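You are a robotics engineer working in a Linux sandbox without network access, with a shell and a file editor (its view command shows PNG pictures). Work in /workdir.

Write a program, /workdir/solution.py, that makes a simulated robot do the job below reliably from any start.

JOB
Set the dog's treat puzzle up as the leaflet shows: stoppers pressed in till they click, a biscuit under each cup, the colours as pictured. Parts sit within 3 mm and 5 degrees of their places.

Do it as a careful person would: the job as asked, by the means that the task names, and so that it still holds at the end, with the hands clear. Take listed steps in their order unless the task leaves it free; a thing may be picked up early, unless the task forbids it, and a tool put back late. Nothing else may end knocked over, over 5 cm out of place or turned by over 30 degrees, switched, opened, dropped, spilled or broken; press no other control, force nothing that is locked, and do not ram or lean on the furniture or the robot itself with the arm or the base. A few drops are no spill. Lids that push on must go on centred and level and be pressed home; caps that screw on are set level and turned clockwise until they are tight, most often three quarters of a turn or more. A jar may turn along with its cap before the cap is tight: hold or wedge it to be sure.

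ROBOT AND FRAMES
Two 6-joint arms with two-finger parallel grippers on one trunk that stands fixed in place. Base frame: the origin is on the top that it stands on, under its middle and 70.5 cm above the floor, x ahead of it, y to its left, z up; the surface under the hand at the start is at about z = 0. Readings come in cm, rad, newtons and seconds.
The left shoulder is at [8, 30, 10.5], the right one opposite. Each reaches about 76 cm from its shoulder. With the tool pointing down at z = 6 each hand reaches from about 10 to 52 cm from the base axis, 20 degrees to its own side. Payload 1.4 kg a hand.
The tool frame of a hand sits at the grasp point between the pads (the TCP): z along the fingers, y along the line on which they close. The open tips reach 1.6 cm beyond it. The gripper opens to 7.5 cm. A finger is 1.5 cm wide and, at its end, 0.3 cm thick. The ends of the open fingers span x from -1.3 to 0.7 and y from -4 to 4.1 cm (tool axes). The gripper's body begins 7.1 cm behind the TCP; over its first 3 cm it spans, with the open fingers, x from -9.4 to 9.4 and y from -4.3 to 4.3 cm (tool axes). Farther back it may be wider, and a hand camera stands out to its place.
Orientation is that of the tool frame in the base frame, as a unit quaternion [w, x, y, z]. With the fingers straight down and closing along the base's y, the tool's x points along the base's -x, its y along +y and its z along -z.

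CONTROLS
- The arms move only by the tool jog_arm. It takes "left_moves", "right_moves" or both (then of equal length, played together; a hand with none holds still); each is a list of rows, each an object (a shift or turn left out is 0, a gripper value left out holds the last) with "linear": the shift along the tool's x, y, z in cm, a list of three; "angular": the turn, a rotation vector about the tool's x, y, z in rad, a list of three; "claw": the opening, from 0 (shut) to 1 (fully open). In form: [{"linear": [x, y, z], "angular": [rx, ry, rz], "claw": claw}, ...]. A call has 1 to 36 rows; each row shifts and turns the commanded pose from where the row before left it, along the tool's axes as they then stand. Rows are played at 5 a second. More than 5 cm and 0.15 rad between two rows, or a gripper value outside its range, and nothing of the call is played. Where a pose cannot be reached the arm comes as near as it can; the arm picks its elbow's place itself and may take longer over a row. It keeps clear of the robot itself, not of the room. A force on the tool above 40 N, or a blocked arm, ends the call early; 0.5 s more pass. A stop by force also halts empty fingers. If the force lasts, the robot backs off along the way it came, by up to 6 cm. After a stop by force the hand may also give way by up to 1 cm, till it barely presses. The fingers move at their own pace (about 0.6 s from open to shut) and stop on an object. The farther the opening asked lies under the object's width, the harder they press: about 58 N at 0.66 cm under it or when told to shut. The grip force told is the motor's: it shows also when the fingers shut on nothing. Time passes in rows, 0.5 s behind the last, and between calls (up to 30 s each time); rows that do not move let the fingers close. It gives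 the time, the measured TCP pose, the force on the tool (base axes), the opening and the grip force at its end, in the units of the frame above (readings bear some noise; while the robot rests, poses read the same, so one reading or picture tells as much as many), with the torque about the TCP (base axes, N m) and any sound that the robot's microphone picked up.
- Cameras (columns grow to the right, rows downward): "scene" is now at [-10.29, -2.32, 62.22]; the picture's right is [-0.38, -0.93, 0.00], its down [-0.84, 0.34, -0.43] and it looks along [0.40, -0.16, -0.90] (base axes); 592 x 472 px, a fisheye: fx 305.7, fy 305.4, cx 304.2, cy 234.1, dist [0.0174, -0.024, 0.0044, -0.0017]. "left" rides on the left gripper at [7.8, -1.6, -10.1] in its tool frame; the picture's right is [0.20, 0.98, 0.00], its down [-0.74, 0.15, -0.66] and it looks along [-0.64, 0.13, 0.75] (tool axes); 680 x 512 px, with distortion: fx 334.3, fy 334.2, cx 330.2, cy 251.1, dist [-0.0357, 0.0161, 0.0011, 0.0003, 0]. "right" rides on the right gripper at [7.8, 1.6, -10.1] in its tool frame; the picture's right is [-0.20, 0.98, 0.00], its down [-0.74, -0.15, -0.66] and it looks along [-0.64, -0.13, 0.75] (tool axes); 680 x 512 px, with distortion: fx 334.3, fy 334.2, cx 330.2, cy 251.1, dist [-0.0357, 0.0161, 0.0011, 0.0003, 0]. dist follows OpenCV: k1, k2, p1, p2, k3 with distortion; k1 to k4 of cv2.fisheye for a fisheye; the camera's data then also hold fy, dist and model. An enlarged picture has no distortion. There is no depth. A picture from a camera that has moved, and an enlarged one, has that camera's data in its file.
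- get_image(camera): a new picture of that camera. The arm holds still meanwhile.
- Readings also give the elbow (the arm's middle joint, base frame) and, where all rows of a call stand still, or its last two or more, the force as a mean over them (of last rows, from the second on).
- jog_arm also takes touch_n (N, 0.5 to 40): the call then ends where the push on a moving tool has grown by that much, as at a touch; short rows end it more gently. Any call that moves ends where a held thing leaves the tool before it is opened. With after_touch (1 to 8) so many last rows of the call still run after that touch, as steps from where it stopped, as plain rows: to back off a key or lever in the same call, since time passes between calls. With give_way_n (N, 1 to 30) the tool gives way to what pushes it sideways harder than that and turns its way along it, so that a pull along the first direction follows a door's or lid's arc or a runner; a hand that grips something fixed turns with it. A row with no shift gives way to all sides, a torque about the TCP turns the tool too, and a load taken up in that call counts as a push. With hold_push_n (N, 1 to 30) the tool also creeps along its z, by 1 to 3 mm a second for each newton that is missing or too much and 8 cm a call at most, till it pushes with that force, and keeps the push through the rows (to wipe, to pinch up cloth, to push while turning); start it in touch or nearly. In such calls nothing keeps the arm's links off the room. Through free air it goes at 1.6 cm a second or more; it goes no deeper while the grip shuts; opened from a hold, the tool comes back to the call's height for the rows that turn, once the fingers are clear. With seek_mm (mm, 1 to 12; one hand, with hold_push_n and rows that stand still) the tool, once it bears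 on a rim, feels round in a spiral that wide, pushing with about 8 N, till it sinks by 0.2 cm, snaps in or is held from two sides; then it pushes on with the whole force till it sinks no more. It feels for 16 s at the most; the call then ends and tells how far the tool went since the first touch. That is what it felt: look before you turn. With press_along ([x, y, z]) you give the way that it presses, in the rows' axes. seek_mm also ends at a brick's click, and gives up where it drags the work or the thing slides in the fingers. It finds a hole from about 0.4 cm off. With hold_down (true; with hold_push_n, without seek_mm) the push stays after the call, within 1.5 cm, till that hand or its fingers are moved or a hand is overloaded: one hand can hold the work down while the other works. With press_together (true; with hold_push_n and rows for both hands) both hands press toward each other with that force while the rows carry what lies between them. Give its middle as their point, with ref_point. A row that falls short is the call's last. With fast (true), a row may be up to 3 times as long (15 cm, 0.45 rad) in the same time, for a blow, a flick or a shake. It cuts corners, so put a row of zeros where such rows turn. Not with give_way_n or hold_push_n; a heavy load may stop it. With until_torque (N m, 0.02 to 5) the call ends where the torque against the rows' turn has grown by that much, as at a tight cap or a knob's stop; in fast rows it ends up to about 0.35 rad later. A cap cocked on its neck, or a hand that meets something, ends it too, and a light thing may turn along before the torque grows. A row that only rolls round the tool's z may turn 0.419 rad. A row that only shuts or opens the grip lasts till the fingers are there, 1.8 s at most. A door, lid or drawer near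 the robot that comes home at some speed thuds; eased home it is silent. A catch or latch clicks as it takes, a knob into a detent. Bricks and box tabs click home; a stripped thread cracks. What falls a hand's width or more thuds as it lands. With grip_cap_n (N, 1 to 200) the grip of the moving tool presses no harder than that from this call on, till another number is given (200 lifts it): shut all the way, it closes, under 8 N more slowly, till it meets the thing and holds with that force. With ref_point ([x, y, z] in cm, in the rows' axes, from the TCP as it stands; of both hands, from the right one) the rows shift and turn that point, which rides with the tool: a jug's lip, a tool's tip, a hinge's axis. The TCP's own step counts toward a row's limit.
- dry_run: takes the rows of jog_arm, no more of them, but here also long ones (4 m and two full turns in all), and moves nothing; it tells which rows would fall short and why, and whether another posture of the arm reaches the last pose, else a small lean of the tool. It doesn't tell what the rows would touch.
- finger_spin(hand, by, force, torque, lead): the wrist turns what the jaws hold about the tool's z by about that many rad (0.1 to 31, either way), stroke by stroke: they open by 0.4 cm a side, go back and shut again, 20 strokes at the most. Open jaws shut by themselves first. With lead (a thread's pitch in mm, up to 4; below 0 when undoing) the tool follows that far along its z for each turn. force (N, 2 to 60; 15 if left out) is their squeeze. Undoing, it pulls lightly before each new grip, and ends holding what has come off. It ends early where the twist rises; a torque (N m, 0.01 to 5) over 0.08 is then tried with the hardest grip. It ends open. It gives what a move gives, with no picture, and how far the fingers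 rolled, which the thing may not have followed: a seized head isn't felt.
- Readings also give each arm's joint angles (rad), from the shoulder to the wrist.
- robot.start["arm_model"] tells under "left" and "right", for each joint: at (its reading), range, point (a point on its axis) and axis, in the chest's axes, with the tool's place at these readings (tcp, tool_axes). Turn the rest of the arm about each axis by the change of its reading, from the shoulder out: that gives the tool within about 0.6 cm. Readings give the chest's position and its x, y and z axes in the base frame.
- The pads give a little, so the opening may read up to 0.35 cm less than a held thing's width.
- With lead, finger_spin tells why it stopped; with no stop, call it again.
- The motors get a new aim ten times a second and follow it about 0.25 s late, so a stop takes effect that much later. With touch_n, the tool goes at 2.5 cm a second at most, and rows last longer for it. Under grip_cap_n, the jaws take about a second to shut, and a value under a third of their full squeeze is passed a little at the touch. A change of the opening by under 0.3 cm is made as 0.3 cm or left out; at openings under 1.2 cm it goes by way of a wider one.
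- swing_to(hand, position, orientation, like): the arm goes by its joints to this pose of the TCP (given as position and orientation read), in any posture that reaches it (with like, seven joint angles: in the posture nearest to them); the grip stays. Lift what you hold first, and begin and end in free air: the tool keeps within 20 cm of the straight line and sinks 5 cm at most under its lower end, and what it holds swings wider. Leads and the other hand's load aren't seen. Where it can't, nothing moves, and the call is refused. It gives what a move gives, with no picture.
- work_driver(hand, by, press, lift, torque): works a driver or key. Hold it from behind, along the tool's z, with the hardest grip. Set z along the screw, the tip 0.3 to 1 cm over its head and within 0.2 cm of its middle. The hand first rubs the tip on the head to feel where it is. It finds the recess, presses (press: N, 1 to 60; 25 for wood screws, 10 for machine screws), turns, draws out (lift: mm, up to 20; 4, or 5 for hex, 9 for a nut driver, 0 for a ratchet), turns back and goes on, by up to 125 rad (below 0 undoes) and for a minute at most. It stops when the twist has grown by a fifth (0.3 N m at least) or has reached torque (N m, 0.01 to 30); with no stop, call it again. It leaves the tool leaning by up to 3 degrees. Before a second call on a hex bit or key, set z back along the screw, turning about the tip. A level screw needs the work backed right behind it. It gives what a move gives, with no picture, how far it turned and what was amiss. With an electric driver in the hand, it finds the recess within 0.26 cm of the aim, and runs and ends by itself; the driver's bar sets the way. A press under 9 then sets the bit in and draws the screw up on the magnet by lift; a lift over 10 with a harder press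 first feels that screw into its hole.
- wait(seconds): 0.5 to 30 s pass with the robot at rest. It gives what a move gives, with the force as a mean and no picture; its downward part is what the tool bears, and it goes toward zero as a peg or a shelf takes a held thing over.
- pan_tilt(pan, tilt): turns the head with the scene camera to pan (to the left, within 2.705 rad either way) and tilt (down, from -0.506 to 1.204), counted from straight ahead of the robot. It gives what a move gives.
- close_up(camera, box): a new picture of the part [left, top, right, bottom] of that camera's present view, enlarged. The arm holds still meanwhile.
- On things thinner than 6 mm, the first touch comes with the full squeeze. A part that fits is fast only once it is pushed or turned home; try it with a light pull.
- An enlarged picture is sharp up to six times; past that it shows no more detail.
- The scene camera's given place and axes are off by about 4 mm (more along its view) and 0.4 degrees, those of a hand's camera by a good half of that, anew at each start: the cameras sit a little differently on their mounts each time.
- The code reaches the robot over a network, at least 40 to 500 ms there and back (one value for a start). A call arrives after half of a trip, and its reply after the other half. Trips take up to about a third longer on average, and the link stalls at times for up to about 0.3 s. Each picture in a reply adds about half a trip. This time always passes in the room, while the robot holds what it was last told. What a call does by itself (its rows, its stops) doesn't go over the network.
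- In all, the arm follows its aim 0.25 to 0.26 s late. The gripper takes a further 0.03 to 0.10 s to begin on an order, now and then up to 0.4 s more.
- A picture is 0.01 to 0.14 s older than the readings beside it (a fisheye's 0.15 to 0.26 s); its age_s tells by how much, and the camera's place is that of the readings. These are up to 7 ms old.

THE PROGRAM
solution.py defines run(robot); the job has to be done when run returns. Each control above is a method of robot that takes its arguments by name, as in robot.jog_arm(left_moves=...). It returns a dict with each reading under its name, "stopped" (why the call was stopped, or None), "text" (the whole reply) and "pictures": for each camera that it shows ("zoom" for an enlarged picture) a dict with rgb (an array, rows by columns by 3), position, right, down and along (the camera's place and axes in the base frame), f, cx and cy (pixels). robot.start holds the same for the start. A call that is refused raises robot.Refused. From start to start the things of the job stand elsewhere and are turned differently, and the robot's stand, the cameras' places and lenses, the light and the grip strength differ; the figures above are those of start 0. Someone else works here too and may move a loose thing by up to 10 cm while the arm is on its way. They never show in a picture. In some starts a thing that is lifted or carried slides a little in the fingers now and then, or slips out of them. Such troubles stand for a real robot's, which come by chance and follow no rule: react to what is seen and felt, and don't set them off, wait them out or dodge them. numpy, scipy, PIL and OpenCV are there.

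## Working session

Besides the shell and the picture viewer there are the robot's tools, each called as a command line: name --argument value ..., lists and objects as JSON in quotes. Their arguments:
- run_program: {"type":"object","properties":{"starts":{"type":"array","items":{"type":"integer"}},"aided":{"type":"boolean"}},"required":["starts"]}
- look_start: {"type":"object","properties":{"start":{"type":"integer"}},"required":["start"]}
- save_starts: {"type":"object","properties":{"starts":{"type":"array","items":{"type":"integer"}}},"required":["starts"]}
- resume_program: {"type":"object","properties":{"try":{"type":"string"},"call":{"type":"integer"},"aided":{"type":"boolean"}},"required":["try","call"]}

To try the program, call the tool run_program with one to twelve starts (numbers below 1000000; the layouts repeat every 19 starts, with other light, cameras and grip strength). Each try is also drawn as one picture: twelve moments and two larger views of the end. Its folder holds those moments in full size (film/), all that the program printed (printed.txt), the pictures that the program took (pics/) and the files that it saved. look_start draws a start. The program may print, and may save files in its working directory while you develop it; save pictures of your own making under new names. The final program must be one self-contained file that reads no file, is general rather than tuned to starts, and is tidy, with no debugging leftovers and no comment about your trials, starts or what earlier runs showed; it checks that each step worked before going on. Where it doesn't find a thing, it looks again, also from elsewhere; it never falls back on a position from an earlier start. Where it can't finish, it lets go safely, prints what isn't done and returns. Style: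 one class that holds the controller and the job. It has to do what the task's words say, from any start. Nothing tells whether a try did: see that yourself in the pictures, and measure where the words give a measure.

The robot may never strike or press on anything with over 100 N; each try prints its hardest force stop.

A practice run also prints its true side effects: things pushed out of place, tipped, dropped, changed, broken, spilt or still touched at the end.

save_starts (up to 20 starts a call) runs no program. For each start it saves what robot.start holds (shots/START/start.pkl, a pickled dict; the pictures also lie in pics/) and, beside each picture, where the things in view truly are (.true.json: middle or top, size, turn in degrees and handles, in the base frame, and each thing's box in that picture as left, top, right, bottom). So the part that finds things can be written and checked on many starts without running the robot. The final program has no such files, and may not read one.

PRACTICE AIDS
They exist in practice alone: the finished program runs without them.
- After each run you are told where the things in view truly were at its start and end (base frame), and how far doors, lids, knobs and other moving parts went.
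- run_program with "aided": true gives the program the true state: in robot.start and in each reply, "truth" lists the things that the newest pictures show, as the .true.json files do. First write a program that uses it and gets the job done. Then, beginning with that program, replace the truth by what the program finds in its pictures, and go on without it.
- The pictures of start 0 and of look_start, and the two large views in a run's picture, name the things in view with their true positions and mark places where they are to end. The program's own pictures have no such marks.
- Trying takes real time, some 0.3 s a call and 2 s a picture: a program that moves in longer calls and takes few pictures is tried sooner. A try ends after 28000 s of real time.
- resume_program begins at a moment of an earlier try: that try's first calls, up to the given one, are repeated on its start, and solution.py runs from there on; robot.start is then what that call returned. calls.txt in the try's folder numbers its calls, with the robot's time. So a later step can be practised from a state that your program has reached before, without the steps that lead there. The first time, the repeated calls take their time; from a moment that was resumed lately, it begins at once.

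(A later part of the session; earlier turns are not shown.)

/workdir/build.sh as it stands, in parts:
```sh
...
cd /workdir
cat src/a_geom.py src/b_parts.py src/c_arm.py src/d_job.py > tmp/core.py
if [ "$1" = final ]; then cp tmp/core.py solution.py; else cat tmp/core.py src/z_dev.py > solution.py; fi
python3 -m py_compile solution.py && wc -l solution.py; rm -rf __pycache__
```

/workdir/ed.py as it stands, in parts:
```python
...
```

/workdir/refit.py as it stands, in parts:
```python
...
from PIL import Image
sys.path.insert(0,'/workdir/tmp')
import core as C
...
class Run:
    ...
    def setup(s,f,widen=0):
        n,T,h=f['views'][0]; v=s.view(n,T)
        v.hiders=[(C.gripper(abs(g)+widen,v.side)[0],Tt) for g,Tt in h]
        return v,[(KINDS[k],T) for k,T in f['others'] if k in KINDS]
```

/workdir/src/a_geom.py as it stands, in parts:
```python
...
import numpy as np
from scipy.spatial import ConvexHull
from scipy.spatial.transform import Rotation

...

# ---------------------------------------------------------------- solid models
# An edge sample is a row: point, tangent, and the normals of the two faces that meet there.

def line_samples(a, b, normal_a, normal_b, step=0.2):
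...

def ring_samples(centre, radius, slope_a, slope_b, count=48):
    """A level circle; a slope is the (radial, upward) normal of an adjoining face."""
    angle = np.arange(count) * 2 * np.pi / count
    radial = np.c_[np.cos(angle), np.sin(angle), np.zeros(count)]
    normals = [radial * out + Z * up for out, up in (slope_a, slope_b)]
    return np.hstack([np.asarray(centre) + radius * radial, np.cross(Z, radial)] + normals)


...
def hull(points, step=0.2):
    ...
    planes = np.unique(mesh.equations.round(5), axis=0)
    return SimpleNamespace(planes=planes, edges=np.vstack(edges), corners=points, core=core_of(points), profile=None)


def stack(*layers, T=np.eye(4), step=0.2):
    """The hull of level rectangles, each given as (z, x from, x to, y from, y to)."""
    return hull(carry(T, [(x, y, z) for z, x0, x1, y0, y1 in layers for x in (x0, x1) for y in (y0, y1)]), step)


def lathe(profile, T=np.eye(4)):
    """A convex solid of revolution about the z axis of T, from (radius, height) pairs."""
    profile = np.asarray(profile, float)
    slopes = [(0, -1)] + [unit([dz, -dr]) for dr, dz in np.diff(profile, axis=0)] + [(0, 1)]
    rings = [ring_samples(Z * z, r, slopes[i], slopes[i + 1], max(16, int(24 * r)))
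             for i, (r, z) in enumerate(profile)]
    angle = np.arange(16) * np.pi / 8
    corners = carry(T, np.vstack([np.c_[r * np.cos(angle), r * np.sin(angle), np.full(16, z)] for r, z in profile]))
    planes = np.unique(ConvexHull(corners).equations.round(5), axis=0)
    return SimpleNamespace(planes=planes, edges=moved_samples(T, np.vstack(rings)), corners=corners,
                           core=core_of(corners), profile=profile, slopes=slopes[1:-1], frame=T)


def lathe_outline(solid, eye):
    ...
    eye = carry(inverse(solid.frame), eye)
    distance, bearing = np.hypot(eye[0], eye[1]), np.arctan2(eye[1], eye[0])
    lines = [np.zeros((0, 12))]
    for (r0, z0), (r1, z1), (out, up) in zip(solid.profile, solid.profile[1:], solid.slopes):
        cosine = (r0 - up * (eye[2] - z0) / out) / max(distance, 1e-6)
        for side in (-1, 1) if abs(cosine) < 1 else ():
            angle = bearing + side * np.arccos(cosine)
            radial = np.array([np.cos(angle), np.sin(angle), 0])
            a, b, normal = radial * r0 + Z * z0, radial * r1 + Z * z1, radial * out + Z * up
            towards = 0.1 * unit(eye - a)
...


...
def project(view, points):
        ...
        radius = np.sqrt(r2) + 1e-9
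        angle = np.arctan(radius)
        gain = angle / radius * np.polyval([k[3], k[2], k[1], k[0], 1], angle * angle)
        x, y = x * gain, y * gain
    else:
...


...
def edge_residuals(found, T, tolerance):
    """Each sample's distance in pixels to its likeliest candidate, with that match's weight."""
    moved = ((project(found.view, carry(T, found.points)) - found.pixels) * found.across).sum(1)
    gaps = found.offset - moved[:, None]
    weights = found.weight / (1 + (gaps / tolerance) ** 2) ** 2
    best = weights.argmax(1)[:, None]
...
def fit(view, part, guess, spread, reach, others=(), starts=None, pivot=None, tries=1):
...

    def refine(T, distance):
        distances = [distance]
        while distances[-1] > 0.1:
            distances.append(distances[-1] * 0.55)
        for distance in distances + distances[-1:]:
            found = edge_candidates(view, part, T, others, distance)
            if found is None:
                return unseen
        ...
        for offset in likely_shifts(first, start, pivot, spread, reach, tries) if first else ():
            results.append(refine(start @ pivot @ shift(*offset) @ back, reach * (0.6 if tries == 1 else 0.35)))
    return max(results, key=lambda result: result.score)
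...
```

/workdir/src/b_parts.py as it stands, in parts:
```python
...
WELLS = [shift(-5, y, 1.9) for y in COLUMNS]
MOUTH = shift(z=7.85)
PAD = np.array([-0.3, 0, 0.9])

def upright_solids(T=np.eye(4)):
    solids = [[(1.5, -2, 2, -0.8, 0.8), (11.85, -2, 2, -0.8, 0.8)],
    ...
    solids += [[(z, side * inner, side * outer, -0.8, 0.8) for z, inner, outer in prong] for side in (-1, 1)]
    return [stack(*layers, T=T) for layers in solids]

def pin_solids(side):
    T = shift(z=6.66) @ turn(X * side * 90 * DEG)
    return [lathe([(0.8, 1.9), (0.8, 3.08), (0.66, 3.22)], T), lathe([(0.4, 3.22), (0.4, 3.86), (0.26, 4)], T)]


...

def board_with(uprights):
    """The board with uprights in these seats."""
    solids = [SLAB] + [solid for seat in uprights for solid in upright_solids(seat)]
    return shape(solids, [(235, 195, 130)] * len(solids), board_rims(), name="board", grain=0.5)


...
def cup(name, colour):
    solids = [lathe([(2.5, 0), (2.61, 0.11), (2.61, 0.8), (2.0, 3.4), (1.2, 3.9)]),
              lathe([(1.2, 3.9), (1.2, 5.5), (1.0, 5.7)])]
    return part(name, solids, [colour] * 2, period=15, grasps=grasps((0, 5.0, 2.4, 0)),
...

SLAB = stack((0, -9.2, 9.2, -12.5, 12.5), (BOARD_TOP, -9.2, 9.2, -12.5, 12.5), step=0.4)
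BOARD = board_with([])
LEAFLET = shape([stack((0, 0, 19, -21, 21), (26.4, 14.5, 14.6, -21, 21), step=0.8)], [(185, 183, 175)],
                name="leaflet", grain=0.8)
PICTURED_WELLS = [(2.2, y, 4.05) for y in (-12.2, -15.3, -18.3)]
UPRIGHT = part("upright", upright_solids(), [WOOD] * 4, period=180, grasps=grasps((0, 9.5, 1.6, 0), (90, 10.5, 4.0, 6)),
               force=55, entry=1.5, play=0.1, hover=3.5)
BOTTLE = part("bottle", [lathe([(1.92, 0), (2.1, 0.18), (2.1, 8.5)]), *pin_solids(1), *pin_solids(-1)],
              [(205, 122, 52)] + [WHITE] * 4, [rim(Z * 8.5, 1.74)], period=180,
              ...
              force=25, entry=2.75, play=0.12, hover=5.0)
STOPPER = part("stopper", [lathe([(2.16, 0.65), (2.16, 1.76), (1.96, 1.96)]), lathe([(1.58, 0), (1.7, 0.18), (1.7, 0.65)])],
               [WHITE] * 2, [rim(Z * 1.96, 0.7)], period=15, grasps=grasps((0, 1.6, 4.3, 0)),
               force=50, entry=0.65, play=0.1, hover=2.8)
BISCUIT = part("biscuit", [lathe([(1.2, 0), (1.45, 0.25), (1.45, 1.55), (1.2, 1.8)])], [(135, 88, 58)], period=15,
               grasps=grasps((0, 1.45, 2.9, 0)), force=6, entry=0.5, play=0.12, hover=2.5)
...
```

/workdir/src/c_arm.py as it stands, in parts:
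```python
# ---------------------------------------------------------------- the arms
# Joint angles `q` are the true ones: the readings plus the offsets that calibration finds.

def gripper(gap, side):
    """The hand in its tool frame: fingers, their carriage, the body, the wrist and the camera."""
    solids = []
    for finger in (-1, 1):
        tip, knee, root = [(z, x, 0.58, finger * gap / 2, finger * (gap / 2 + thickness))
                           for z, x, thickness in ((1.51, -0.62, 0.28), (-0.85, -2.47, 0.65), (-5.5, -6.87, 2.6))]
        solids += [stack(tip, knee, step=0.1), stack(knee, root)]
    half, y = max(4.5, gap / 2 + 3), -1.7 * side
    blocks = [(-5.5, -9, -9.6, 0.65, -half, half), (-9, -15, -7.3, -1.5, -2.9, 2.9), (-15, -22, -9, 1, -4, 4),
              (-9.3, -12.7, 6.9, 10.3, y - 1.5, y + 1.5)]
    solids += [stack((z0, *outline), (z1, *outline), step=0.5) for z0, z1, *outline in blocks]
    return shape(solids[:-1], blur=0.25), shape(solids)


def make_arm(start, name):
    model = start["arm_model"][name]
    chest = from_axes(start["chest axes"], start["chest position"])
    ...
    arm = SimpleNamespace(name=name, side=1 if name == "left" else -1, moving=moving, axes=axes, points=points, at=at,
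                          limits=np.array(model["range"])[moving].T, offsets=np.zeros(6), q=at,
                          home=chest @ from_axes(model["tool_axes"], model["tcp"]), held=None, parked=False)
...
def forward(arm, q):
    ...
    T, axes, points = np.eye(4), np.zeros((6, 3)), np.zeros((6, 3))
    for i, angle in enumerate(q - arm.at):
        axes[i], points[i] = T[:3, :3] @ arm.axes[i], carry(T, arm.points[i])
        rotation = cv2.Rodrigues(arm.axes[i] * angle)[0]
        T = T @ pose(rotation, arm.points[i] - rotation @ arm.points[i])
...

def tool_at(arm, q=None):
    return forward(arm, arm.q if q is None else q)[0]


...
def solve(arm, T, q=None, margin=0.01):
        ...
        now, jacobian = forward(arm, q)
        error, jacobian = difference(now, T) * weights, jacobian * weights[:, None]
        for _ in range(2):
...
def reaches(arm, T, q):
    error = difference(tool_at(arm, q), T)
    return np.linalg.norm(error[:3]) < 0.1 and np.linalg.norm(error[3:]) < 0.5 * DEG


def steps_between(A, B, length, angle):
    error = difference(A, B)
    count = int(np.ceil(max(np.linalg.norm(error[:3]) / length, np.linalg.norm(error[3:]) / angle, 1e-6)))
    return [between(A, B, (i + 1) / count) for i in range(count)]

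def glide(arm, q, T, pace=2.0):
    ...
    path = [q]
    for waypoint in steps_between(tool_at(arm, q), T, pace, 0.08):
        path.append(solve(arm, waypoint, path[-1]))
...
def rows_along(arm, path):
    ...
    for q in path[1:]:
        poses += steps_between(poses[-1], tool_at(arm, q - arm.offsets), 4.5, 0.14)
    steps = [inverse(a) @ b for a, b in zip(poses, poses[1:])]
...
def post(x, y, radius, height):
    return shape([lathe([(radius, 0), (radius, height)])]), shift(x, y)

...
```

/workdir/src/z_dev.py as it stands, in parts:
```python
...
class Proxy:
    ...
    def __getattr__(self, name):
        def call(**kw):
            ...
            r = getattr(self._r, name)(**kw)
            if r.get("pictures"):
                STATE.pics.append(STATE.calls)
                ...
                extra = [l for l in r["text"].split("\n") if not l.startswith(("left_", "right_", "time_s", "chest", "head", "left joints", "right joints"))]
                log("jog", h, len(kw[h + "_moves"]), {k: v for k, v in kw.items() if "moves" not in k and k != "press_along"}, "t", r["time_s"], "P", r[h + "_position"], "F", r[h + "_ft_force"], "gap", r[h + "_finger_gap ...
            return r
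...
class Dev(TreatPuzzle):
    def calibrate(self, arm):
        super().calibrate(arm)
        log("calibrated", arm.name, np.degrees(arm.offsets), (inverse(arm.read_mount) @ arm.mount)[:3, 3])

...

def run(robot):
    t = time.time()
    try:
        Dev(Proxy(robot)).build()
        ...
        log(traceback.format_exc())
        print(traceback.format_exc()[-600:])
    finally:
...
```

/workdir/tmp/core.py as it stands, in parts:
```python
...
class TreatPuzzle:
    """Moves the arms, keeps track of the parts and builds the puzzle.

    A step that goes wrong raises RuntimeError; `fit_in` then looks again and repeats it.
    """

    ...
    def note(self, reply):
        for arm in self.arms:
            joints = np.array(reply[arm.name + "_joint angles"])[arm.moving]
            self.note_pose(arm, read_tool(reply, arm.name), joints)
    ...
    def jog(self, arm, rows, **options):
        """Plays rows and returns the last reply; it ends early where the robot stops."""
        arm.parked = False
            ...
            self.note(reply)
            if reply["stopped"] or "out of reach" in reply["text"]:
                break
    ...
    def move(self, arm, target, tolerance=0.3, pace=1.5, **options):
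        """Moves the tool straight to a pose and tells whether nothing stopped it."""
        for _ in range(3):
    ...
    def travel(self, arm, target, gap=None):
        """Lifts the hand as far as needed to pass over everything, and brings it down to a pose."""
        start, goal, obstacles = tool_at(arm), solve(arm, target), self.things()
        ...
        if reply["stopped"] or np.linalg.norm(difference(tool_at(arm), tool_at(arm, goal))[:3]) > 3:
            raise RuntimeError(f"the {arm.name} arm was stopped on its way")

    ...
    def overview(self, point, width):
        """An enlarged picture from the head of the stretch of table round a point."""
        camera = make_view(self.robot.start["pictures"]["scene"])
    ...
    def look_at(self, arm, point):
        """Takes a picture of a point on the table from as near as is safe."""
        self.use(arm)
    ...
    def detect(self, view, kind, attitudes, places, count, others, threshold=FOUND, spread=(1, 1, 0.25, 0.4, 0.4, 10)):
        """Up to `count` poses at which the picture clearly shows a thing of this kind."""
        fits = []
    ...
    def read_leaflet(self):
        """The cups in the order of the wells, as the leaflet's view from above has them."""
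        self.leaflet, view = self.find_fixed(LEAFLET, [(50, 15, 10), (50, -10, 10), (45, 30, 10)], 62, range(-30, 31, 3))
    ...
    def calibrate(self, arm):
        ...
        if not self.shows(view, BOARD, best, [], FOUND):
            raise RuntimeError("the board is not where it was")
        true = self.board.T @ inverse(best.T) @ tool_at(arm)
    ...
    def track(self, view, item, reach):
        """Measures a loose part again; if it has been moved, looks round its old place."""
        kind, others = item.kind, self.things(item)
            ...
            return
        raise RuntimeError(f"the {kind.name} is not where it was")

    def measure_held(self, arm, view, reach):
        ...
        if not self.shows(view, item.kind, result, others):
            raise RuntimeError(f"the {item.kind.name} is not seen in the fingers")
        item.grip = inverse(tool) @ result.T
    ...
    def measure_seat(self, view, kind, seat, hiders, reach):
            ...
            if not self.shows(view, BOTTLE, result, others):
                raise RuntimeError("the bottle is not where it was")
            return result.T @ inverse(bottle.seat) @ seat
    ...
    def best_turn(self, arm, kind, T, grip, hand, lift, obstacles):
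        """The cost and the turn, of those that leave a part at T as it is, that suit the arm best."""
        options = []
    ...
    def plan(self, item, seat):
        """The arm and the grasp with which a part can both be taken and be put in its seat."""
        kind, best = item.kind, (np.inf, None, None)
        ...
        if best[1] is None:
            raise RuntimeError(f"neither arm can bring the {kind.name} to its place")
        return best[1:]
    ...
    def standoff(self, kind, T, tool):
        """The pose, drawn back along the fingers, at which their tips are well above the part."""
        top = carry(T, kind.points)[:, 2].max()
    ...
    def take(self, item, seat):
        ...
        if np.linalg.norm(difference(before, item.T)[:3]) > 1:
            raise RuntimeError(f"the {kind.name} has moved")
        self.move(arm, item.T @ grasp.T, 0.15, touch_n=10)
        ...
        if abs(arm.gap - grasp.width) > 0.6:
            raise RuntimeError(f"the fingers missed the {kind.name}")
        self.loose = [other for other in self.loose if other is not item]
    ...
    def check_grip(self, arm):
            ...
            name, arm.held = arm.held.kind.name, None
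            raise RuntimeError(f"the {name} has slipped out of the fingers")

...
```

```bash
cd /workdir && python3 - <<'EOF'
from ed import *
# ---- geometry
sub('src/a_geom.py',
('from scipy.spatial import ConvexHull\n','from scipy.optimize import least_squares\nfrom scipy.spatial import ConvexHull\n'),
('''    return SimpleNamespace(planes=planes, edges=np.vstack(edges), corners=points, core=core_of(points), profile=None)


def stack(*layers, T=np.eye(4), step=0.2):
    """The hull of level rectangles, each given as (z, x from, x to, y from, y to)."""
    return hull(carry(T, [(x, y, z) for z, x0, x1, y0, y1 in layers for x in (x0, x1) for y in (y0, y1)]), step)


def lathe(profile, T=np.eye(4)):
    """A convex solid of revolution about the z axis of T, from (radius, height) pairs."""
''','''    return SimpleNamespace(planes=planes, edges=np.vstack(edges), corners=points, core=core_of(points),
                           profile=None, slopes=None, frame=np.eye(4))


def stack(*layers, step=0.2):
    """The hull of level rectangles, each given as (z, x from, x to, y from, y to)."""
    return hull([(x, y, z) for z, x0, x1, y0, y1 in layers for x in (x0, x1) for y in (y0, y1)], step)


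def lathe(*profile):
    """A convex solid of revolution about the z axis, from (radius, height) pairs."""
'''),
('''    corners = carry(T, np.vstack([np.c_[r * np.cos(angle), r * np.sin(angle), np.full(16, z)] for r, z in profile]))
''','''    corners = np.vstack([np.c_[r * np.cos(angle), r * np.sin(angle), np.full(16, z)] for r, z in profile])
'''),
('''    return SimpleNamespace(planes=planes, edges=moved_samples(T, np.vstack(rings)), corners=corners,
                           core=core_of(corners), profile=profile, slopes=slopes[1:-1], frame=T)
''','''    return SimpleNamespace(planes=planes, edges=np.vstack(rings), corners=corners, core=core_of(corners),
                           profile=profile, slopes=slopes[1:-1], frame=np.eye(4))


def moved(T, solid):
    return SimpleNamespace(planes=solid.planes @ inverse(T), edges=moved_samples(T, solid.edges),
                           corners=carry(T, solid.corners), core=carry(T, solid.core),
                           profile=solid.profile, slopes=solid.slopes, frame=T @ solid.frame)
'''),
('''    moved = ((project(found.view, carry(T, found.points)) - found.pixels) * found.across).sum(1)
    gaps = found.offset - moved[:, None]
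''','''    travelled = ((project(found.view, carry(T, found.points)) - found.pixels) * found.across).sum(1)
    gaps = found.offset - travelled[:, None]
'''),
)
# ---- parts
sub('src/b_parts.py',
('def upright_solids(T=np.eye(4)):','def upright_solids():'),
('return [stack(*layers, T=T) for layers in solids]','return [stack(*layers) for layers in solids]'),
('''    T = shift(z=6.66) @ turn(X * side * 90 * DEG)
    return [lathe([(0.8, 1.9), (0.8, 3.08), (0.66, 3.22)], T), lathe([(0.4, 3.22), (0.4, 3.86), (0.26, 4)], T)]
''','''    collar, pin = lathe((0.8, 1.9), (0.8, 3.08), (0.66, 3.22)), lathe((0.4, 3.22), (0.4, 3.86), (0.26, 4))
    return [moved(PINS @ turn(X * side * 90 * DEG), solid) for solid in (collar, pin)]
'''),
('MOUTH = shift(z=7.85)','PINS, MOUTH = shift(z=6.66), shift(z=7.85)'),
('''def board_with(uprights):
    """The board with uprights in these seats."""
    solids = [SLAB] + [solid for seat in uprights for solid in upright_solids(seat)]
    return shape(solids, [(235, 195, 130)] * len(solids), board_rims(), name="board", grain=0.5)
''','''def board_with(items):
    """The board with these parts in their seats, as one shape."""
    slab = stack((0, -9.2, 9.2, -12.5, 12.5), (BOARD_TOP, -9.2, 9.2, -12.5, 12.5), step=0.4)
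    solids = [slab] + [moved(item.seat, solid) for item in items for solid in item.kind.solids]
    colours = [(235, 195, 130)] + [colour for item in items for colour in item.kind.colours]
    return shape(solids, colours, board_rims(), name="board", grain=0.5)
'''),
('SLAB = stack((0, -9.2, 9.2, -12.5, 12.5), (BOARD_TOP, -9.2, 9.2, -12.5, 12.5), step=0.4)\n',''),
('''    solids = [lathe([(2.5, 0), (2.61, 0.11), (2.61, 0.8), (2.0, 3.4), (1.2, 3.9)]),
              lathe([(1.2, 3.9), (1.2, 5.5), (1.0, 5.7)])]''','''    solids = [lathe((2.5, 0), (2.61, 0.11), (2.61, 0.8), (2.0, 3.4), (1.2, 3.9)),
              lathe((1.2, 3.9), (1.2, 5.5), (1.0, 5.7))]'''),
('lathe([(1.92, 0), (2.1, 0.18), (2.1, 8.5)])','lathe((1.92, 0), (2.1, 0.18), (2.1, 8.5))'),
('lathe([(2.16, 0.65), (2.16, 1.76), (1.96, 1.96)]), lathe([(1.58, 0), (1.7, 0.18), (1.7, 0.65)])','lathe((2.16, 0.65), (2.16, 1.76), (1.96, 1.96)), lathe((1.58, 0), (1.7, 0.18), (1.7, 0.65))'),
('lathe([(1.2, 0), (1.45, 0.25), (1.45, 1.55), (1.2, 1.8)])','lathe((1.2, 0), (1.45, 0.25), (1.45, 1.55), (1.2, 1.8))'),
)
# ---- arm
sub('src/c_arm.py',
('lathe([(radius, 0), (radius, height)])','lathe((radius, 0), (radius, height))'),
('''# Joint angles `q` are the true ones: the readings plus the offsets that calibration finds.''',
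 '''# Joint angles `q` are the true ones: the readings plus the `offsets` that calibration finds.
# It also finds `base`, the shift from the arm's own frame to the one that the head's camera sees.'''),
('offsets=np.zeros(6), q=at,','offsets=np.zeros(6), base=np.zeros(3), q=at,'),
('''    return forward(arm, arm.q if q is None else q)[0]
''','''    return shift(*arm.base) @ forward(arm, arm.q if q is None else q)[0]


def fit_errors(arm, sightings):
    """The joints' offsets and the base's shift that explain pairs of joint readings and true tool poses."""
    def misfit(errors):
        tools = [shift(*errors[6:]) @ forward(arm, joints + errors[:6] * DEG)[0] for joints, _ in sightings]
        gaps = [difference(tool, true) / np.repeat([0.12, 0.3 * DEG], 3) for tool, (_, true) in zip(tools, sightings)]
        return np.r_[np.ravel(gaps), errors / (1.5, 1.5, 2, 3, 3, 3, 2, 2, 2)]

    errors = least_squares(misfit, np.zeros(9)).x
    return errors[:6] * DEG, errors[6:]
'''),
('error, jacobian = difference(now, T) * weights,','error, jacobian = difference(shift(*arm.base) @ now, T) * weights,'),
)
EOF
cat > src/d_job.py <<'EOF'


# ---------------------------------------------------------------- the job

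SEEN, FOUND = 0.33, 0.42


class TreatPuzzle:
    """Moves the arms, keeps track of the parts and builds the puzzle.

    A step that goes wrong raises RuntimeError; `fit_in` then looks again and repeats it.
    """

    def __init__(self, robot):
        self.robot = robot
        self.arms = [make_arm(robot.start, name) for name in ("left", "right")]
        self.head_mount = np.eye(4)
        self.board = self.leaflet = None
        self.loose, self.placed = [], []
        self.note(robot.start)

    # ------------------------------------------------------------ what stands where

    def things(self, *without):
        """Everything known that stands, as (shape, pose)."""
        items = [self.board, self.leaflet, *self.loose, *self.placed]
        return [(item.kind, self.pose_of(item)) for item in items if item and all(item is not w for w in without)]

    def pose_of(self, item):
        return self.board.T @ item.seat if hasattr(item, "seat") else item.T

    def forget(self, item):
        self.loose = [other for other in self.loose if other is not item]
        self.placed = [other for other in self.placed if other is not item]

    def missing(self):
        kinds = list(KIT)
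        for item in self.loose + self.placed + [arm.held for arm in self.arms if arm.held]:
            del kinds[next(i for i, kind in enumerate(kinds) if kind is item.kind)]
        return kinds

    def room(self, arm, tool, hand):
        """The free distance round a hand and what it holds, and the height of their lowest point."""
        bodies = [(hand, tool)] + ([(arm.held.kind, tool @ arm.held.grip)] if arm.held else [])
        lowest = min(carry(T, body.points)[:, 2].min() for body, T in bodies)
        return clearance(bodies, self.things() + ROBOT), lowest

    # ------------------------------------------------------------ moving

    def note(self, reply):
        for arm in self.arms:
            joints = np.array(reply[arm.name + "_joint angles"])[arm.moving]
            arm.q = joints_at(arm, read_tool(reply, arm.name), joints)
            arm.gap = reply[arm.name + "_finger_gap"]

    def jog(self, arm, rows, **options):
        """Plays rows and returns the last reply; it ends early where the robot stops."""
        arm.parked = False
        for first in range(0, len(rows), 36):
            reply = self.robot.jog_arm(**{arm.name + "_moves": rows[first:first + 36]}, **options)
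            self.note(reply)
            if reply["stopped"] or "out of reach" in reply["text"]:
                break
        return reply

    def move(self, arm, target, tolerance=0.3, pace=1.5, **options):
        """Moves the tool straight to a pose and tells whether nothing stopped it."""
        for _ in range(3):
            path = glide(arm, arm.q, target, pace)
            if self.jog(arm, rows_along(arm, path), **options)["stopped"]:
                return False
            if distance(tool_at(arm), tool_at(arm, path[-1])) < tolerance:
                break
        return True

    def travel(self, arm, target, gap=None):
        """Lifts the hand as far as needed to pass over everything, and brings it down to a pose."""
        goal = solve(arm, target)
        floor = 17 if self.missing() else 2.5
        hand = gripper(max(arm.gap, gap or 0), arm.side)
        best = None
        for height in range(6, 36, 3):
            up, down = (glide(arm, q, shift(z=max(0, height - tool_at(arm, q)[2, 3])) @ tool_at(arm, q))
                        for q in (arm.q, goal))
            across = sweep(up[-1], down[-1])
            rooms = np.array([self.room(arm, tool_at(arm, q), hand) for q in across[::2] + across[-1:]])
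            spare = min(rooms[:, 0].min() - 1.8, rooms[:, 1].min() - floor)
            if best is None or spare > best[0] + 0.1:
                best = spare, up + across + down[::-1]
            if spare >= 0:
                break
        rows = rows_along(arm, best[1])
        if gap is not None:
            rows[len(rows) // 2]["claw"] = min(gap / 7.5, 1.0)
        if self.jog(arm, rows)["stopped"] or distance(tool_at(arm), tool_at(arm, goal)) > 3:
            raise RuntimeError(f"the {arm.name} arm was stopped on its way")

    def set_gap(self, arm, gap, **options):
        self.jog(arm, [{"claw": min(gap / 7.5, 1.0)}, {}, {}], **options)

    def press(self, arm, force, **options):
        down = (-Z @ tool_at(arm)[:3, :3]).tolist()
        return self.jog(arm, [{}] * 12, hold_push_n=force, press_along=down, **options)

    def rise(self, arm):
        """Lifts a hand straight up from among the things."""
        tool = tool_at(arm)
        if tool[2, 3] < 21:
            self.move(arm, shift(z=22 - tool[2, 3]) @ tool, tolerance=2)

    def park(self, arm):
        if not arm.parked:
            yaw = 70 * arm.side
            self.travel(arm, tool_pose(carry(level(arm.points[0] * [1, 1, 0], yaw), (23, 0, 22)), yaw, 24))
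            arm.parked = True

    def use(self, arm):
        """Gets the other arms out of this one's way; with None, all arms out of the head's view."""
        for other in self.arms:
            if other is not arm:
                self.park(other)

    # ------------------------------------------------------------ seeing

    def look(self, arm):
        view = make_view(self.robot.get_image(camera=arm.name)["pictures"][arm.name])
        arm.q = joints_at(arm, view.T @ inverse(arm.read_mount), arm.q - arm.offsets)
        view.T = tool_at(arm) @ arm.mount
        view.hiders = [(gripper(arm.gap + (0.7 if arm.held else 0), None), tool_at(arm))]
        return view

    def overview(self, point, width):
        """An enlarged picture from the head of the stretch of table round a point."""
        self.use(None)
        camera = make_view(self.robot.start["pictures"]["scene"])
        sight = np.asarray(point) - camera.T[:3, 3]
        down = np.arctan2(-sight[2], np.hypot(sight[0], sight[1]))
        self.note(self.robot.pan_tilt(pan=float(np.arctan2(sight[1], sight[0])), tilt=float(min(down, 1.2))))
        half = camera.f[0] * np.arctan(width / 2 / np.linalg.norm(sight))
        box = np.r_[np.maximum(camera.centre - half, 0), np.minimum(camera.centre + half, camera.size)]
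        view = make_view(self.robot.close_up(camera="scene", box=box.astype(int).tolist())["pictures"]["zoom"])
        view.T = view.T @ self.head_mount
        return view

    def look_at(self, arm, point):
        """Takes a picture of a point on the table from as near as is safe."""
        self.use(arm)
        for height in (13, 17, 21, 25):
            target = tool_pose(point, bearing(arm, point), 18) @ shift(z=-height)
            room, lowest = self.room(arm, tool_at(arm, solve(arm, target)), gripper(7.5, arm.side))
            if room > 2.5 and lowest > 17:
                break
        self.travel(arm, target, None if arm.held else 7.5)
        return self.look(arm)

    @staticmethod
    def shows(view, kind, result, others, threshold=SEEN, least=0.1):
        coloured = kind.name == "board" or colour_match(view, kind, result.T, others) > 0.5
        return result.share > threshold and result.sight > least and coloured

    def detect(self, view, kind, attitudes, places, count, others, spread, threshold=FOUND):
        """Up to `count` poses at which the picture clearly shows a thing of this kind."""
        guesses = [T for T in search(view, kind, attitudes, places, count + 4) if clearance([(kind, T)], others, 0) > -1]
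        fits = [fit(view, kind, T, spread, 2.5 * kind.grain, others, tries=3) for T in guesses]
        poses = []
        for result in sorted(fits, key=lambda result: -result.share):
            free = clearance([(kind, result.T)], others + [(kind, T) for T in poses], 0) > -0.6
            apart = all(distance(T @ shift(*kind.middle), result.T @ shift(*kind.middle)) > 2.7 for T in poses)
            if free and apart and self.shows(view, kind, result, others, threshold, 0.5):
                poses.append(result.T)
        return poses[:count]

    def spot(self, view, kind, count, x_range=(10, 48), y_range=(-66, 50), threshold=FOUND):
        attitudes = [level((0, 0, 0), yaw) for yaw in (range(-90, 90, 10) if kind.period == 180 else [0])]
        places = table_places(x_range, y_range, TRAY_FLOOR, 1.3 * kind.grain)
        spread = 1, 1, 0.25, 0.4, 0.4, 10 if kind.period == 180 else 0.1
        return self.detect(view, kind, attitudes, places, count, self.things(), spread, threshold)

    def find_large(self, kind, points, width, yaws, spread):
        """Yields the sightings of the board or the leaflet that the head gets, looking at each point."""
        places = table_places((10, 60), (-45, 45), 0, 1.3 * kind.grain)
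        for point in points:
            view = self.overview(point, width)
            for T in self.detect(view, kind, [level((0, 0, 0), yaw) for yaw in yaws], places, 1, [], spread):
                yield view, T

    def find_board(self):
        """Finds the board, which lies flat on the table and so also shows how the head's camera is off."""
        points = [(28, -8, 0), (28, 12, 0), (28, -28, 0)]
        for view, T in self.find_large(board_with(self.placed), points, 50, range(-45, 46, 3), (2, 2, 1, 0.4, 0.4, 5)):
            self.board = SimpleNamespace(kind=BOARD, T=level((*T[:2, 3], 0), heading(T)))
            self.head_mount = self.head_mount @ inverse(view.T) @ self.board.T @ inverse(T) @ view.T
            return
        raise RuntimeError("the board is nowhere to be seen")

    def read_leaflet(self):
        """The cups in the order of the wells, as the leaflet's view from above has them."""
        points = [(50, 15, 10), (50, -10, 10), (45, 30, 10), (50, 5, 5)]
        for view, T in self.find_large(LEAFLET, points, 62, range(-30, 31, 3), (2, 2, 0.3, 0.3, 0.3, 5)):
            self.leaflet = SimpleNamespace(kind=LEAFLET, T=T)
            disc, slips = (table_places((-size, size), (-size, size), 0, 0.25) @ PAGE for size in (0.6, 2.0))
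            points = slips[:, None, None] + PICTURED_WELLS[:, None] + disc
            colours = np.median(sample(view.smooth, project(view, carry(T, points))), axis=2)
            matches = [(likeness(colours, chroma([cup.colours[0] for cup in order]), 1.3).min(1).max(), order)
                       for order in permutations(CUPS)]
            (match, order), (second, _) = sorted(matches, key=lambda match: -match[0])[:2]
            if match > max(0.2, 2 * second):
                return order
        raise RuntimeError("the leaflet cannot be read")

    def collect(self, view):
        for kind in {kind.name: kind for kind in self.missing()}.values():
            count = sum(other is kind for other in self.missing())
            self.loose += [SimpleNamespace(kind=kind, T=T) for T in self.spot(view, kind, count)]

    def scan(self):
        """Finds the loose parts anew, as far as the head can see them."""
        self.loose = []
        for point in (29, 22, 2), (29, -42, 5), (29, -10, 2):
            if self.missing():
                self.collect(self.overview(point, 46))

    def hunt(self):
        """Looks for the missing parts with the hands' cameras, from one place after another."""
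        left, right = self.arms
        for arm, x, y in (right, 30, -44), (right, 28, -56), (right, 30, -30), (left, 29, 24), (left, 30, 8):
            if self.missing():
                self.collect(self.look_at(arm, np.array([x, y, 0.0])))

    def calibrate(self, arm):
        """Finds the camera's place from the fingers, and the arm's errors from three views of the board."""
        self.use(arm)
        sightings = []
        for aside, roll, lean, height in (-4, 0, 16, 12), (10, 30, 35, 18), (6, 40, 5, 9):
            point = carry(self.board.T, (0, aside * arm.side, BOARD_TOP))
            target = tool_pose(point, bearing(arm, point) + roll * arm.side, lean) @ shift(z=-height)
            if sightings:
                self.jog(arm, rows_along(arm, sweep(arm.q, solve(arm, target))))
            else:
                self.travel(arm, target)
            view, tool = self.look(arm), tool_at(arm)
            wrist, starts = inverse(self.board.T) @ tool @ shift(z=-12), None
            if not sightings:
                bare = SimpleNamespace(**{**vars(view), "hiders": []})
                fingers = fit(bare, gripper(arm.gap, None), tool, (0.2, 0.2, 0.2, 0.1, 0.1, 0.1), 0.7, pivot=np.eye(4))
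                arm.mount = inverse(fingers.T) @ view.T
                view.T = tool @ arm.mount
                starts = [self.board.T @ wrist @ turn((np.array(step) - 1) * 3.5 * DEG) @ inverse(wrist)
                          for step in np.ndindex(3, 3, 3)]
            result = fit(view, BOARD, self.board.T, (1, 1, 1, 4, 4, 4), 1.2, starts=starts, pivot=wrist,
                         tries=1 if starts else 6)
            if not self.shows(view, BOARD, result, [], FOUND):
                raise RuntimeError("the board is not where it was")
            joints = arm.q - arm.offsets
            sightings.append((joints, self.board.T @ inverse(result.T) @ tool))
            arm.offsets, arm.base = fit_errors(arm, sightings)
            arm.q = joints + arm.offsets

    def track(self, view, item, reach):
        """Measures a loose part again; if it has been moved, looks round its old place."""
        kind, others = item.kind, self.things(item)
        spread = 1, 1, 0.25, 0.7, 0.7, 6 if kind.period == 180 else 0.1
        result = fit(view, kind, item.T, spread, reach, others, tries=5)
        if self.shows(view, kind, result, others, FOUND):
            item.T = result.T
            return
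        self.forget(item)
        x, y = item.T[:2, 3]
        found = self.spot(view, kind, 1, (x - 12, x + 12), (y - 12, y + 12))
        if not found:
            raise RuntimeError(f"the {kind.name} is not where it was")
        item.T = found[0]
        self.loose.append(item)

    def measure_held(self, arm, view, reach):
        item, tool, others = arm.held, tool_at(arm), self.things()
        result = fit(view, item.kind, tool @ item.taken, (0.6, 0.08, 0.6, 1, 8, 0.7), reach, others,
                     starts=[tool @ item.grip, tool @ item.taken], pivot=inverse(item.taken), tries=5)
        if not self.shows(view, item.kind, result, others):
            raise RuntimeError(f"the {item.kind.name} is not seen in the fingers")
        item.grip = inverse(tool) @ result.T
        return result.T

    def measure_seat(self, view, kind, seat, hiders, reach):
        """Where a seat is now, from the board and the parts that it holds."""
        uprights = [item for item in self.placed if item.kind is UPRIGHT]
        others, model = self.things(self.board, *uprights) + hiders, board_with(uprights)
        result = fit(view, model, self.board.T, (0.5, 0.5, 0.3, 0.3, 0.3, 1.5), reach, others, tries=3)
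        if kind is not STOPPER:
            if not self.shows(view, model, result, others):
                raise RuntimeError("the board is not where it was")
            self.board.T = result.T
            return result.T @ seat
        bottle = min((item for item in self.placed if item.kind is BOTTLE), key=lambda item: distance(item.seat, seat))
        others = self.things(bottle) + hiders
        result = fit(view, BOTTLE, result.T @ bottle.seat, (0.2, 0.3, 0.2, 0.7, 4, 1), reach, others, pivot=PINS, tries=3)
        if not self.shows(view, BOTTLE, result, others):
            raise RuntimeError("the bottle is not where it was")
        return result.T @ inverse(bottle.seat) @ seat

    # ------------------------------------------------------------ planning

    def best_turn(self, arm, kind, T, grip, hand, lift, obstacles):
        """The cost and the turn, of those that leave a part at T as it is, that suit the arm best."""
        options = []
        for yaw in range(0, 360, kind.period):
            twist = turn(Z * yaw * DEG)
            tool = T @ twist @ grip
            if abs(wrap(heading(tool) + 180 - bearing(arm, tool[:3, 3]))) < 115:
                q = solve(arm, tool, margin=0.07)
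                raised = shift(z=lift) @ tool
                if reaches(arm, tool, q) and reaches(arm, raised, solve(arm, raised, q, margin=0.04)):
                    cost = ((q[4] - np.pi / 2) / 0.6) ** 2 + q[5] ** 2
                    if kind is STOPPER and lift > 2:
                        cost += 6 * (tool[:3, 1] @ self.board.T[:3, 1]) ** 2
                    options.append((cost, twist))
        best = np.inf, None
        for cost, twist in sorted(options, key=lambda option: option[0]):
            if cost < best[0]:
                tool = T @ twist @ grip
                room = clearance([(hand, tool)], obstacles + ROBOT, 1.5)
                if room > 0.1 and carry(tool, hand.points)[:, 2].min() > 0.3:
                    best = min(best, (cost + 5 * (1.5 - room) ** 2, twist), key=lambda option: option[0])
        return best

    def plan(self, item, seat):
        """The arm and the grasp with which a part can both be taken and be put in its seat."""
        kind, others, best = item.kind, self.things(item), (np.inf, None, None)
        for arm in sorted(self.arms, key=lambda arm: abs(arm.points[0, 1] - item.T[1, 3])):
            for grasp in sorted(kind.grasps, key=lambda grasp: grasp.cost):
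                cost = grasp.cost
                for T, spare, lift in (self.board.T @ seat, 0.8, kind.hover), (item.T, 2, 1):
                    if cost < best[0]:
                        hand = gripper(grasp.width + spare, arm.side)
                        more, twist = self.best_turn(arm, kind, T, grasp.T, hand, lift, others)
                        cost += more
                if cost < best[0]:
                    best = cost, arm, SimpleNamespace(T=twist @ grasp.T, width=grasp.width)
        if best[1] is None:
            raise RuntimeError(f"neither arm can bring the {kind.name} to its place")
        return best[1:]

    # ------------------------------------------------------------ handling

    def standoff(self, kind, T, tool):
        """The pose, drawn back along the fingers, at which their tips are well above the part."""
        top = carry(T, kind.points)[:, 2].max()
        return tool @ shift(z=-(top + 4.5 - tool[2, 3]) / max(-tool[2, 2], 0.6))

    def take(self, item, seat):
        kind = item.kind
        for _ in range(4):
            arm, grasp = self.plan(item, seat)
            self.use(arm)
            planned = item.T
            self.travel(arm, self.standoff(kind, item.T, item.T @ grasp.T), grasp.width + 2)
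            self.track(self.look(arm), item, 1.2)
            if distance(planned, item.T) < 2 and angle(planned, item.T) < 12:
                break
        else:
            raise RuntimeError(f"the {kind.name} is seen at another place each time")
        self.move(arm, self.standoff(kind, item.T, item.T @ grasp.T), 0.5)
        self.move(arm, item.T @ grasp.T @ shift(z=-1.8), 0.5, touch_n=12)
        before = item.T
        self.track(self.look(arm), item, 0.5)
        if distance(before, item.T) > 1:
            raise RuntimeError(f"the {kind.name} has moved")
        self.move(arm, item.T @ grasp.T, 0.15, touch_n=10)
        self.set_gap(arm, 0, grip_cap_n=kind.force)
        if abs(arm.gap - grasp.width) > 0.6:
            raise RuntimeError(f"the fingers missed the {kind.name}")
        self.forget(item)
        grip = inverse(tool_at(arm)) @ item.T
        item.taken = item.grip = shift(y=-carry(grip, carry(grasp.T, PAD))[1]) @ grip
        item.width, arm.held = grasp.width, item
        self.move(arm, shift(z=3) @ tool_at(arm), 1.0, pace=1.0)
        self.check_grip(arm)
        self.measure_held(arm, self.look(arm), 0.6)
        return arm

    def check_grip(self, arm):
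        if arm.gap < arm.held.width - 0.8:
            name, arm.held = arm.held.kind.name, None
            raise RuntimeError(f"the {name} has slipped out of the fingers")

    def measure(self, arm, seat, reach):
        """The poses of the held part and of its seat, from one picture."""
        self.check_grip(arm)
        view = self.look(arm)
        held = self.measure_held(arm, view, reach)
        return held, self.measure_seat(view, arm.held.kind, seat, [(arm.held.kind, held)], reach)

    def bring(self, arm, goal, height, **options):
        return self.move(arm, shift(z=height) @ goal @ inverse(arm.held.grip), **options)

    def align(self, arm, seat, height):
        """Brings the held part to `height` straight above its seat and returns the seat's pose."""
        for _ in range(7):
            held, goal = self.measure(arm, seat, 0.6)
            x, y, z = (held - goal)[:3, 3]
            if np.hypot(x, y) < arm.held.kind.play and abs(z - height) < 0.5 and angle(held, goal) < 1.5:
                break
            self.bring(arm, goal, height, tolerance=0.08)
        return goal

    def lower(self, arm, seat):
        """Lowers the held part into its seat and returns the seat's pose if it has gone home."""
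        kind = arm.held.kind
        goal = self.align(arm, seat, kind.entry + 0.5)
        self.bring(arm, goal, 0.1 if kind is BISCUIT else -0.15, tolerance=0.5, pace=0.4, touch_n=6)
        held, goal = self.measure(arm, seat, 0.4)
        if kind is STOPPER:
            self.press(arm, 28)
            held, goal = self.measure(arm, seat, 0.4)
        elif kind is not BISCUIT and held[2, 3] - goal[2, 3] > 0.15:
            self.press(arm, 8, seek_mm=4)
            held, goal = self.measure(arm, seat, 0.4)
        x, y, z = (held - goal)[:3, 3]
        if np.hypot(x, y) < 0.3 and z < (0.4 if kind is BISCUIT else 0.2):
            return goal
        self.bring(arm, goal, kind.entry + 1.0)

    def put(self, arm, seat):
        item, kind = arm.held, arm.held.kind
        hand = gripper(item.width + 0.8, arm.side)
        _, twist = self.best_turn(arm, kind, self.board.T @ seat, inverse(item.grip), hand, kind.hover, self.things())
        if twist is None:
            raise RuntimeError(f"the {kind.name} has turned in the fingers")
        self.use(arm)
        self.travel(arm, shift(z=kind.hover) @ self.board.T @ seat @ twist @ inverse(item.grip))
        for _ in range(3):
            goal = self.lower(arm, seat @ twist)
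            if goal is not None:
                break
        else:
            raise RuntimeError(f"the {kind.name} does not go in")
        self.set_gap(arm, item.width + 0.8)
        arm.held = None
        self.placed.append(SimpleNamespace(kind=kind, seat=seat))
        self.move(arm, self.standoff(kind, goal, tool_at(arm)), 1.5)

    # ------------------------------------------------------------ the steps

    def recover(self):
        """Gets the hands clear and finds everything anew."""
        for arm in self.arms:
            if not arm.parked:
                if not arm.held:
                    self.set_gap(arm, arm.gap + 1)
                self.rise(arm)
        self.find_board()
        self.scan()
        self.hunt()

    def fit_in(self, kind, seat):
        for attempt in range(3):
            try:
                if attempt:
                    self.recover()
                arm = next((arm for arm in self.arms if arm.held), None)
                if arm is None:
                    items = [item for item in self.loose if item.kind is kind]
                    if not items:
                        raise RuntimeError(f"no {kind.name} is to be seen")
                    arm = self.take(min(items, key=lambda item: distance(item.T, self.board.T @ seat)), seat)
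                return self.put(arm, seat)
            except (RuntimeError, self.robot.Refused) as setback:
                print(f"Setback: {setback}")
        raise RuntimeError(f"the {kind.name} could not be put in its place")

    def build(self):
        for arm in self.arms:
            self.rise(arm)
        self.find_board()
        cups = self.read_leaflet()
        self.scan()
        for arm in self.arms:
            self.calibrate(arm)
        self.hunt()
        steps = [(UPRIGHT, seat) for seat in MORTISES] + [(BOTTLE, seat) for seat in CRADLES]
        steps += [(STOPPER, seat @ MOUTH) for seat in CRADLES] + [(BISCUIT, seat) for seat in WELLS[::-1]]
        steps += list(zip(cups, WELLS))[::-1]
        for kind, seat in steps:
            self.fit_in(kind, seat)
        self.use(None)


def run(robot):
    TreatPuzzle(robot).build()
EOF
python3 - <<'EOF'
import sys; sys.path.insert(0,'/workdir')
from ed import *
sub('src/a_geom.py',('''

# ---------------------------------------------------------------- solid models''','''

def distance(A, B):
    return np.linalg.norm(B[:3, 3] - A[:3, 3])


def angle(A, B):
    return np.degrees(np.linalg.norm(rotvec(B @ inverse(A))))


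# ---------------------------------------------------------------- solid models'''),
('''    angle = np.arange(count) * 2 * np.pi / count
    radial = np.c_[np.cos(angle), np.sin(angle), np.zeros(count)]
''','''    radial = circle(count)
'''),
('''def ring_samples(''','''def circle(count):
    angles = np.arange(count) * 2 * np.pi / count
    return np.c_[np.cos(angles), np.sin(angles), np.zeros(count)]


def ring_samples('''),
('''    angle = np.arange(16) * np.pi / 8
    corners = np.vstack([np.c_[r * np.cos(angle), r * np.sin(angle), np.full(16, z)] for r, z in profile])
''','''    corners = np.vstack([r * circle(16) + Z * z for r, z in profile])
'''),
('''    distance, bearing = np.hypot(eye[0], eye[1]), np.arctan2(eye[1], eye[0])
''','''    away, direction = np.hypot(eye[0], eye[1]), np.arctan2(eye[1], eye[0])
'''),('/ max(distance, 1e-6)','/ max(away, 1e-6)'),
('''            angle = bearing + side * np.arccos(cosine)
            radial = np.array([np.cos(angle), np.sin(angle), 0])
''','''            radial = carry(turn(Z * (direction + side * np.arccos(cosine))), X)
'''),
('''        angle = np.arctan(radius)
        gain = angle / radius * np.polyval([k[3], k[2], k[1], k[0], 1], angle * angle)
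''','''        theta = np.arctan(radius)
        gain = theta / radius * np.polyval([k[3], k[2], k[1], k[0], 1], theta * theta)
'''),
('''    def refine(T, distance):
        distances = [distance]
        while distances[-1] > 0.1:
            distances.append(distances[-1] * 0.55)
        for distance in distances + distances[-1:]:
            found = edge_candidates(view, part, T, others, distance)
''','''    def refine(T, stages):
        while stages[-1] > 0.1:
            stages.append(stages[-1] * 0.55)
        for stage in stages + stages[-1:]:
            found = edge_candidates(view, part, T, others, stage)
'''),('reach * (0.6 if tries == 1 else 0.35)))','[reach * (0.6 if tries == 1 else 0.35)]))'),
)
sub('src/b_parts.py',('PICTURED_WELLS = [(2.2, y, 4.05) for y in (-12.2, -15.3, -18.3)]',
'PAGE = np.array([unit((14.5, 0, 26.4)), Y, (0, 0, 0)])\nPICTURED_WELLS = np.array([(2.2, y, 4.05) for y in (-12.2, -15.3, -18.3)])'))
cut('src/c_arm.py','def gripper(','def make_arm(','''def gripper(gap, side):
    """A hand in its tool frame: fingers, their carriage, body and wrist; given its side, also its camera."""
    solids = []
    for finger in (-1, 1):
        tip, knee, root = [(z, x, 0.58, finger * gap / 2, finger * (gap / 2 + thickness))
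                           for z, x, thickness in ((1.51, -0.62, 0.28), (-0.85, -2.47, 0.65), (-5.5, -6.87, 2.6))]
        solids += [stack(tip, knee, step=0.1), stack(knee, root)]
    half = max(4.5, gap / 2 + 3)
    blocks = [(-5.5, -9, -9.6, 0.65, -half, half), (-9, -15, -7.3, -1.5, -2.9, 2.9), (-15, -22, -9, 1, -4, 4)]
    if side:
        blocks.append((-9.3, -12.7, 6.9, 10.3, -1.7 * side - 1.5, -1.7 * side + 1.5))
    solids += [stack((z0, *outline), (z1, *outline), step=0.5) for z0, z1, *outline in blocks]
    return shape(solids, blur=0.25)


''')
sub('src/c_arm.py',
('''    for i, angle in enumerate(q - arm.at):''','''    for i, change in enumerate(q - arm.at):'''),('arm.axes[i] * angle)','arm.axes[i] * change)'),
('''def tool_at(arm''','''def joints_at(arm, read, joints):
    """The true joint angles for a read tool pose, which is more exact than the read `joints`."""
    for _ in range(2):
        now, jacobian = forward(arm, joints)
        joints = joints + np.linalg.lstsq(jacobian, difference(now, read), rcond=1e-4)[0]
    return joints + arm.offsets


def tool_at(arm'''),
('''    error = difference(tool_at(arm, q), T)
    return np.linalg.norm(error[:3]) < 0.1 and np.linalg.norm(error[3:]) < 0.5 * DEG
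''','''    tool = tool_at(arm, q)
    return distance(tool, T) < 0.1 and angle(tool, T) < 0.5
'''),
('''def steps_between(A, B, length, angle):
    error = difference(A, B)
    count = int(np.ceil(max(np.linalg.norm(error[:3]) / length, np.linalg.norm(error[3:]) / angle, 1e-6)))
''','''def steps_between(A, B, length, degrees):
    count = int(np.ceil(max(distance(A, B) / length, angle(A, B) / degrees, 1e-6)))
'''),('pace, 0.08)','pace, 4.5)'),('4.5, 0.14)','4.5, 8)'),
)
sub('src/z_dev.py',
('log("calibrated", arm.name, np.degrees(arm.offsets),','log("calibrated", arm.name, np.degrees(arm.offsets), arm.base,'),
('''def run(robot):
    t = time.time()
''','''_print = print


def print(*a, **k):
    _print(*a, **k)
    if "file" not in k:
        log("PRINT", *a)


def run(robot):
    t = time.time()
'''),
('print(traceback.format_exc()[-600:])','print(traceback.format_exc()[-200:])'),
)
sub('refit.py',('C.gripper(abs(g)+widen,v.side)[0]','C.gripper(abs(g)+widen,None)'))
EOF
./build.sh; cat > tmp/r5.py <<'EOF'
import sys,time; sys.path.insert(0,'/workdir')
from refit import *
from types import SimpleNamespace as NS
for name in '013_start0','013_start1','013_start2':
    r=Run(name); S=pickle.load(open(f'shots/{name[-1]}/start.pkl','rb'))
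    class R:
        start=S
    class J(C.TreatPuzzle):
        def overview(s,p,w):
            v=r.view(s.n.pop(0)); v.T=v.T@s.head_mount; return v
    j=J(R); j.n=[6,8,10,12,14]; t=time.time()
    j.find_board(); print(j.board.T[:3,3],C.heading(j.board.T),time.time()-t)
    print([c.name for c in j.read_leaflet()],j.leaflet.T[:3,3],time.time()-t)
    if name[-1]!='1':
        j.scan(); print([(i.kind.name,i.T[:3,3].round(1).tolist()) for i in j.loose],time.time()-t)
EOF
python3 tmp/r5.py
```

```text
1312 solution.py
[30.21 -9.17  0.  ] 7.828758297666921 3.9584922790527344
['red cup', 'yellow cup', 'blue cup'] [44.83 18.19  0.55] 5.312749147415161
[('stopper', [24.4, 14.7, 0.3]), ('stopper', [31.9, 12.9, 0.3]), ('biscuit', [24.0, 34.8, 0.4]), ('biscuit', [24.6, 28.6, 0.4]), ('biscuit', [25.3, 22.4, 0.3]), ('red cup', [36.2, 26.9, 0.6]), ('yellow cup', [37.1, 18.6, 0.6]), ('blue cup', [35.4, 35.1, 0.6]), ('upright', [36.3, -35.5, 0.3]), ('upright', [36.1, -42.9, 0.5]), ('bottle', [25.9, -36.4, 0.7])] 28.699761867523193
[28.86 -7.56  0.  ] -3.6990046694565164 3.9139769077301025Traceback (most recent call last):
  File "/workdir/tmp/r5.py", line 13, in <module>
    print([c.name for c in j.read_leaflet()],j.leaflet.T[:3,3],time.time()-t)
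                           ~~~~~~~~~~~~~~^^
  File "/workdir/tmp/core.py", line 924, in read_leaflet
    for view, T in self.find_large(LEAFLET, points, 62, range(-30, 31, 3), (2, 2, 0.3, 0.3, 0.3, 5)):
                   ~~~~~~~~~~~~~~~^^^^^^^^^^^^^^^^^^^^^^^^^^^^^^^^^^^^^^^^^^^^^^^^^^^^^^^^^^^^^^^^^^
  File "/workdir/tmp/core.py", line 908, in find_large
    view = self.overview(point, width)
  File "/workdir/tmp/r5.py", line 10, in overview
    v=r.view(s.n.pop(0)); v.T=v.T@s.head_mount; return v
  File "/workdir/refit.py", line 15, in view
    f=s.files[n]; p=json.load(open(f[:-4]+'.json')); p['rgb']=np.array(Image.open(f).convert('RGB'))
      ~~~~~~~^^^
KeyError: 10
```

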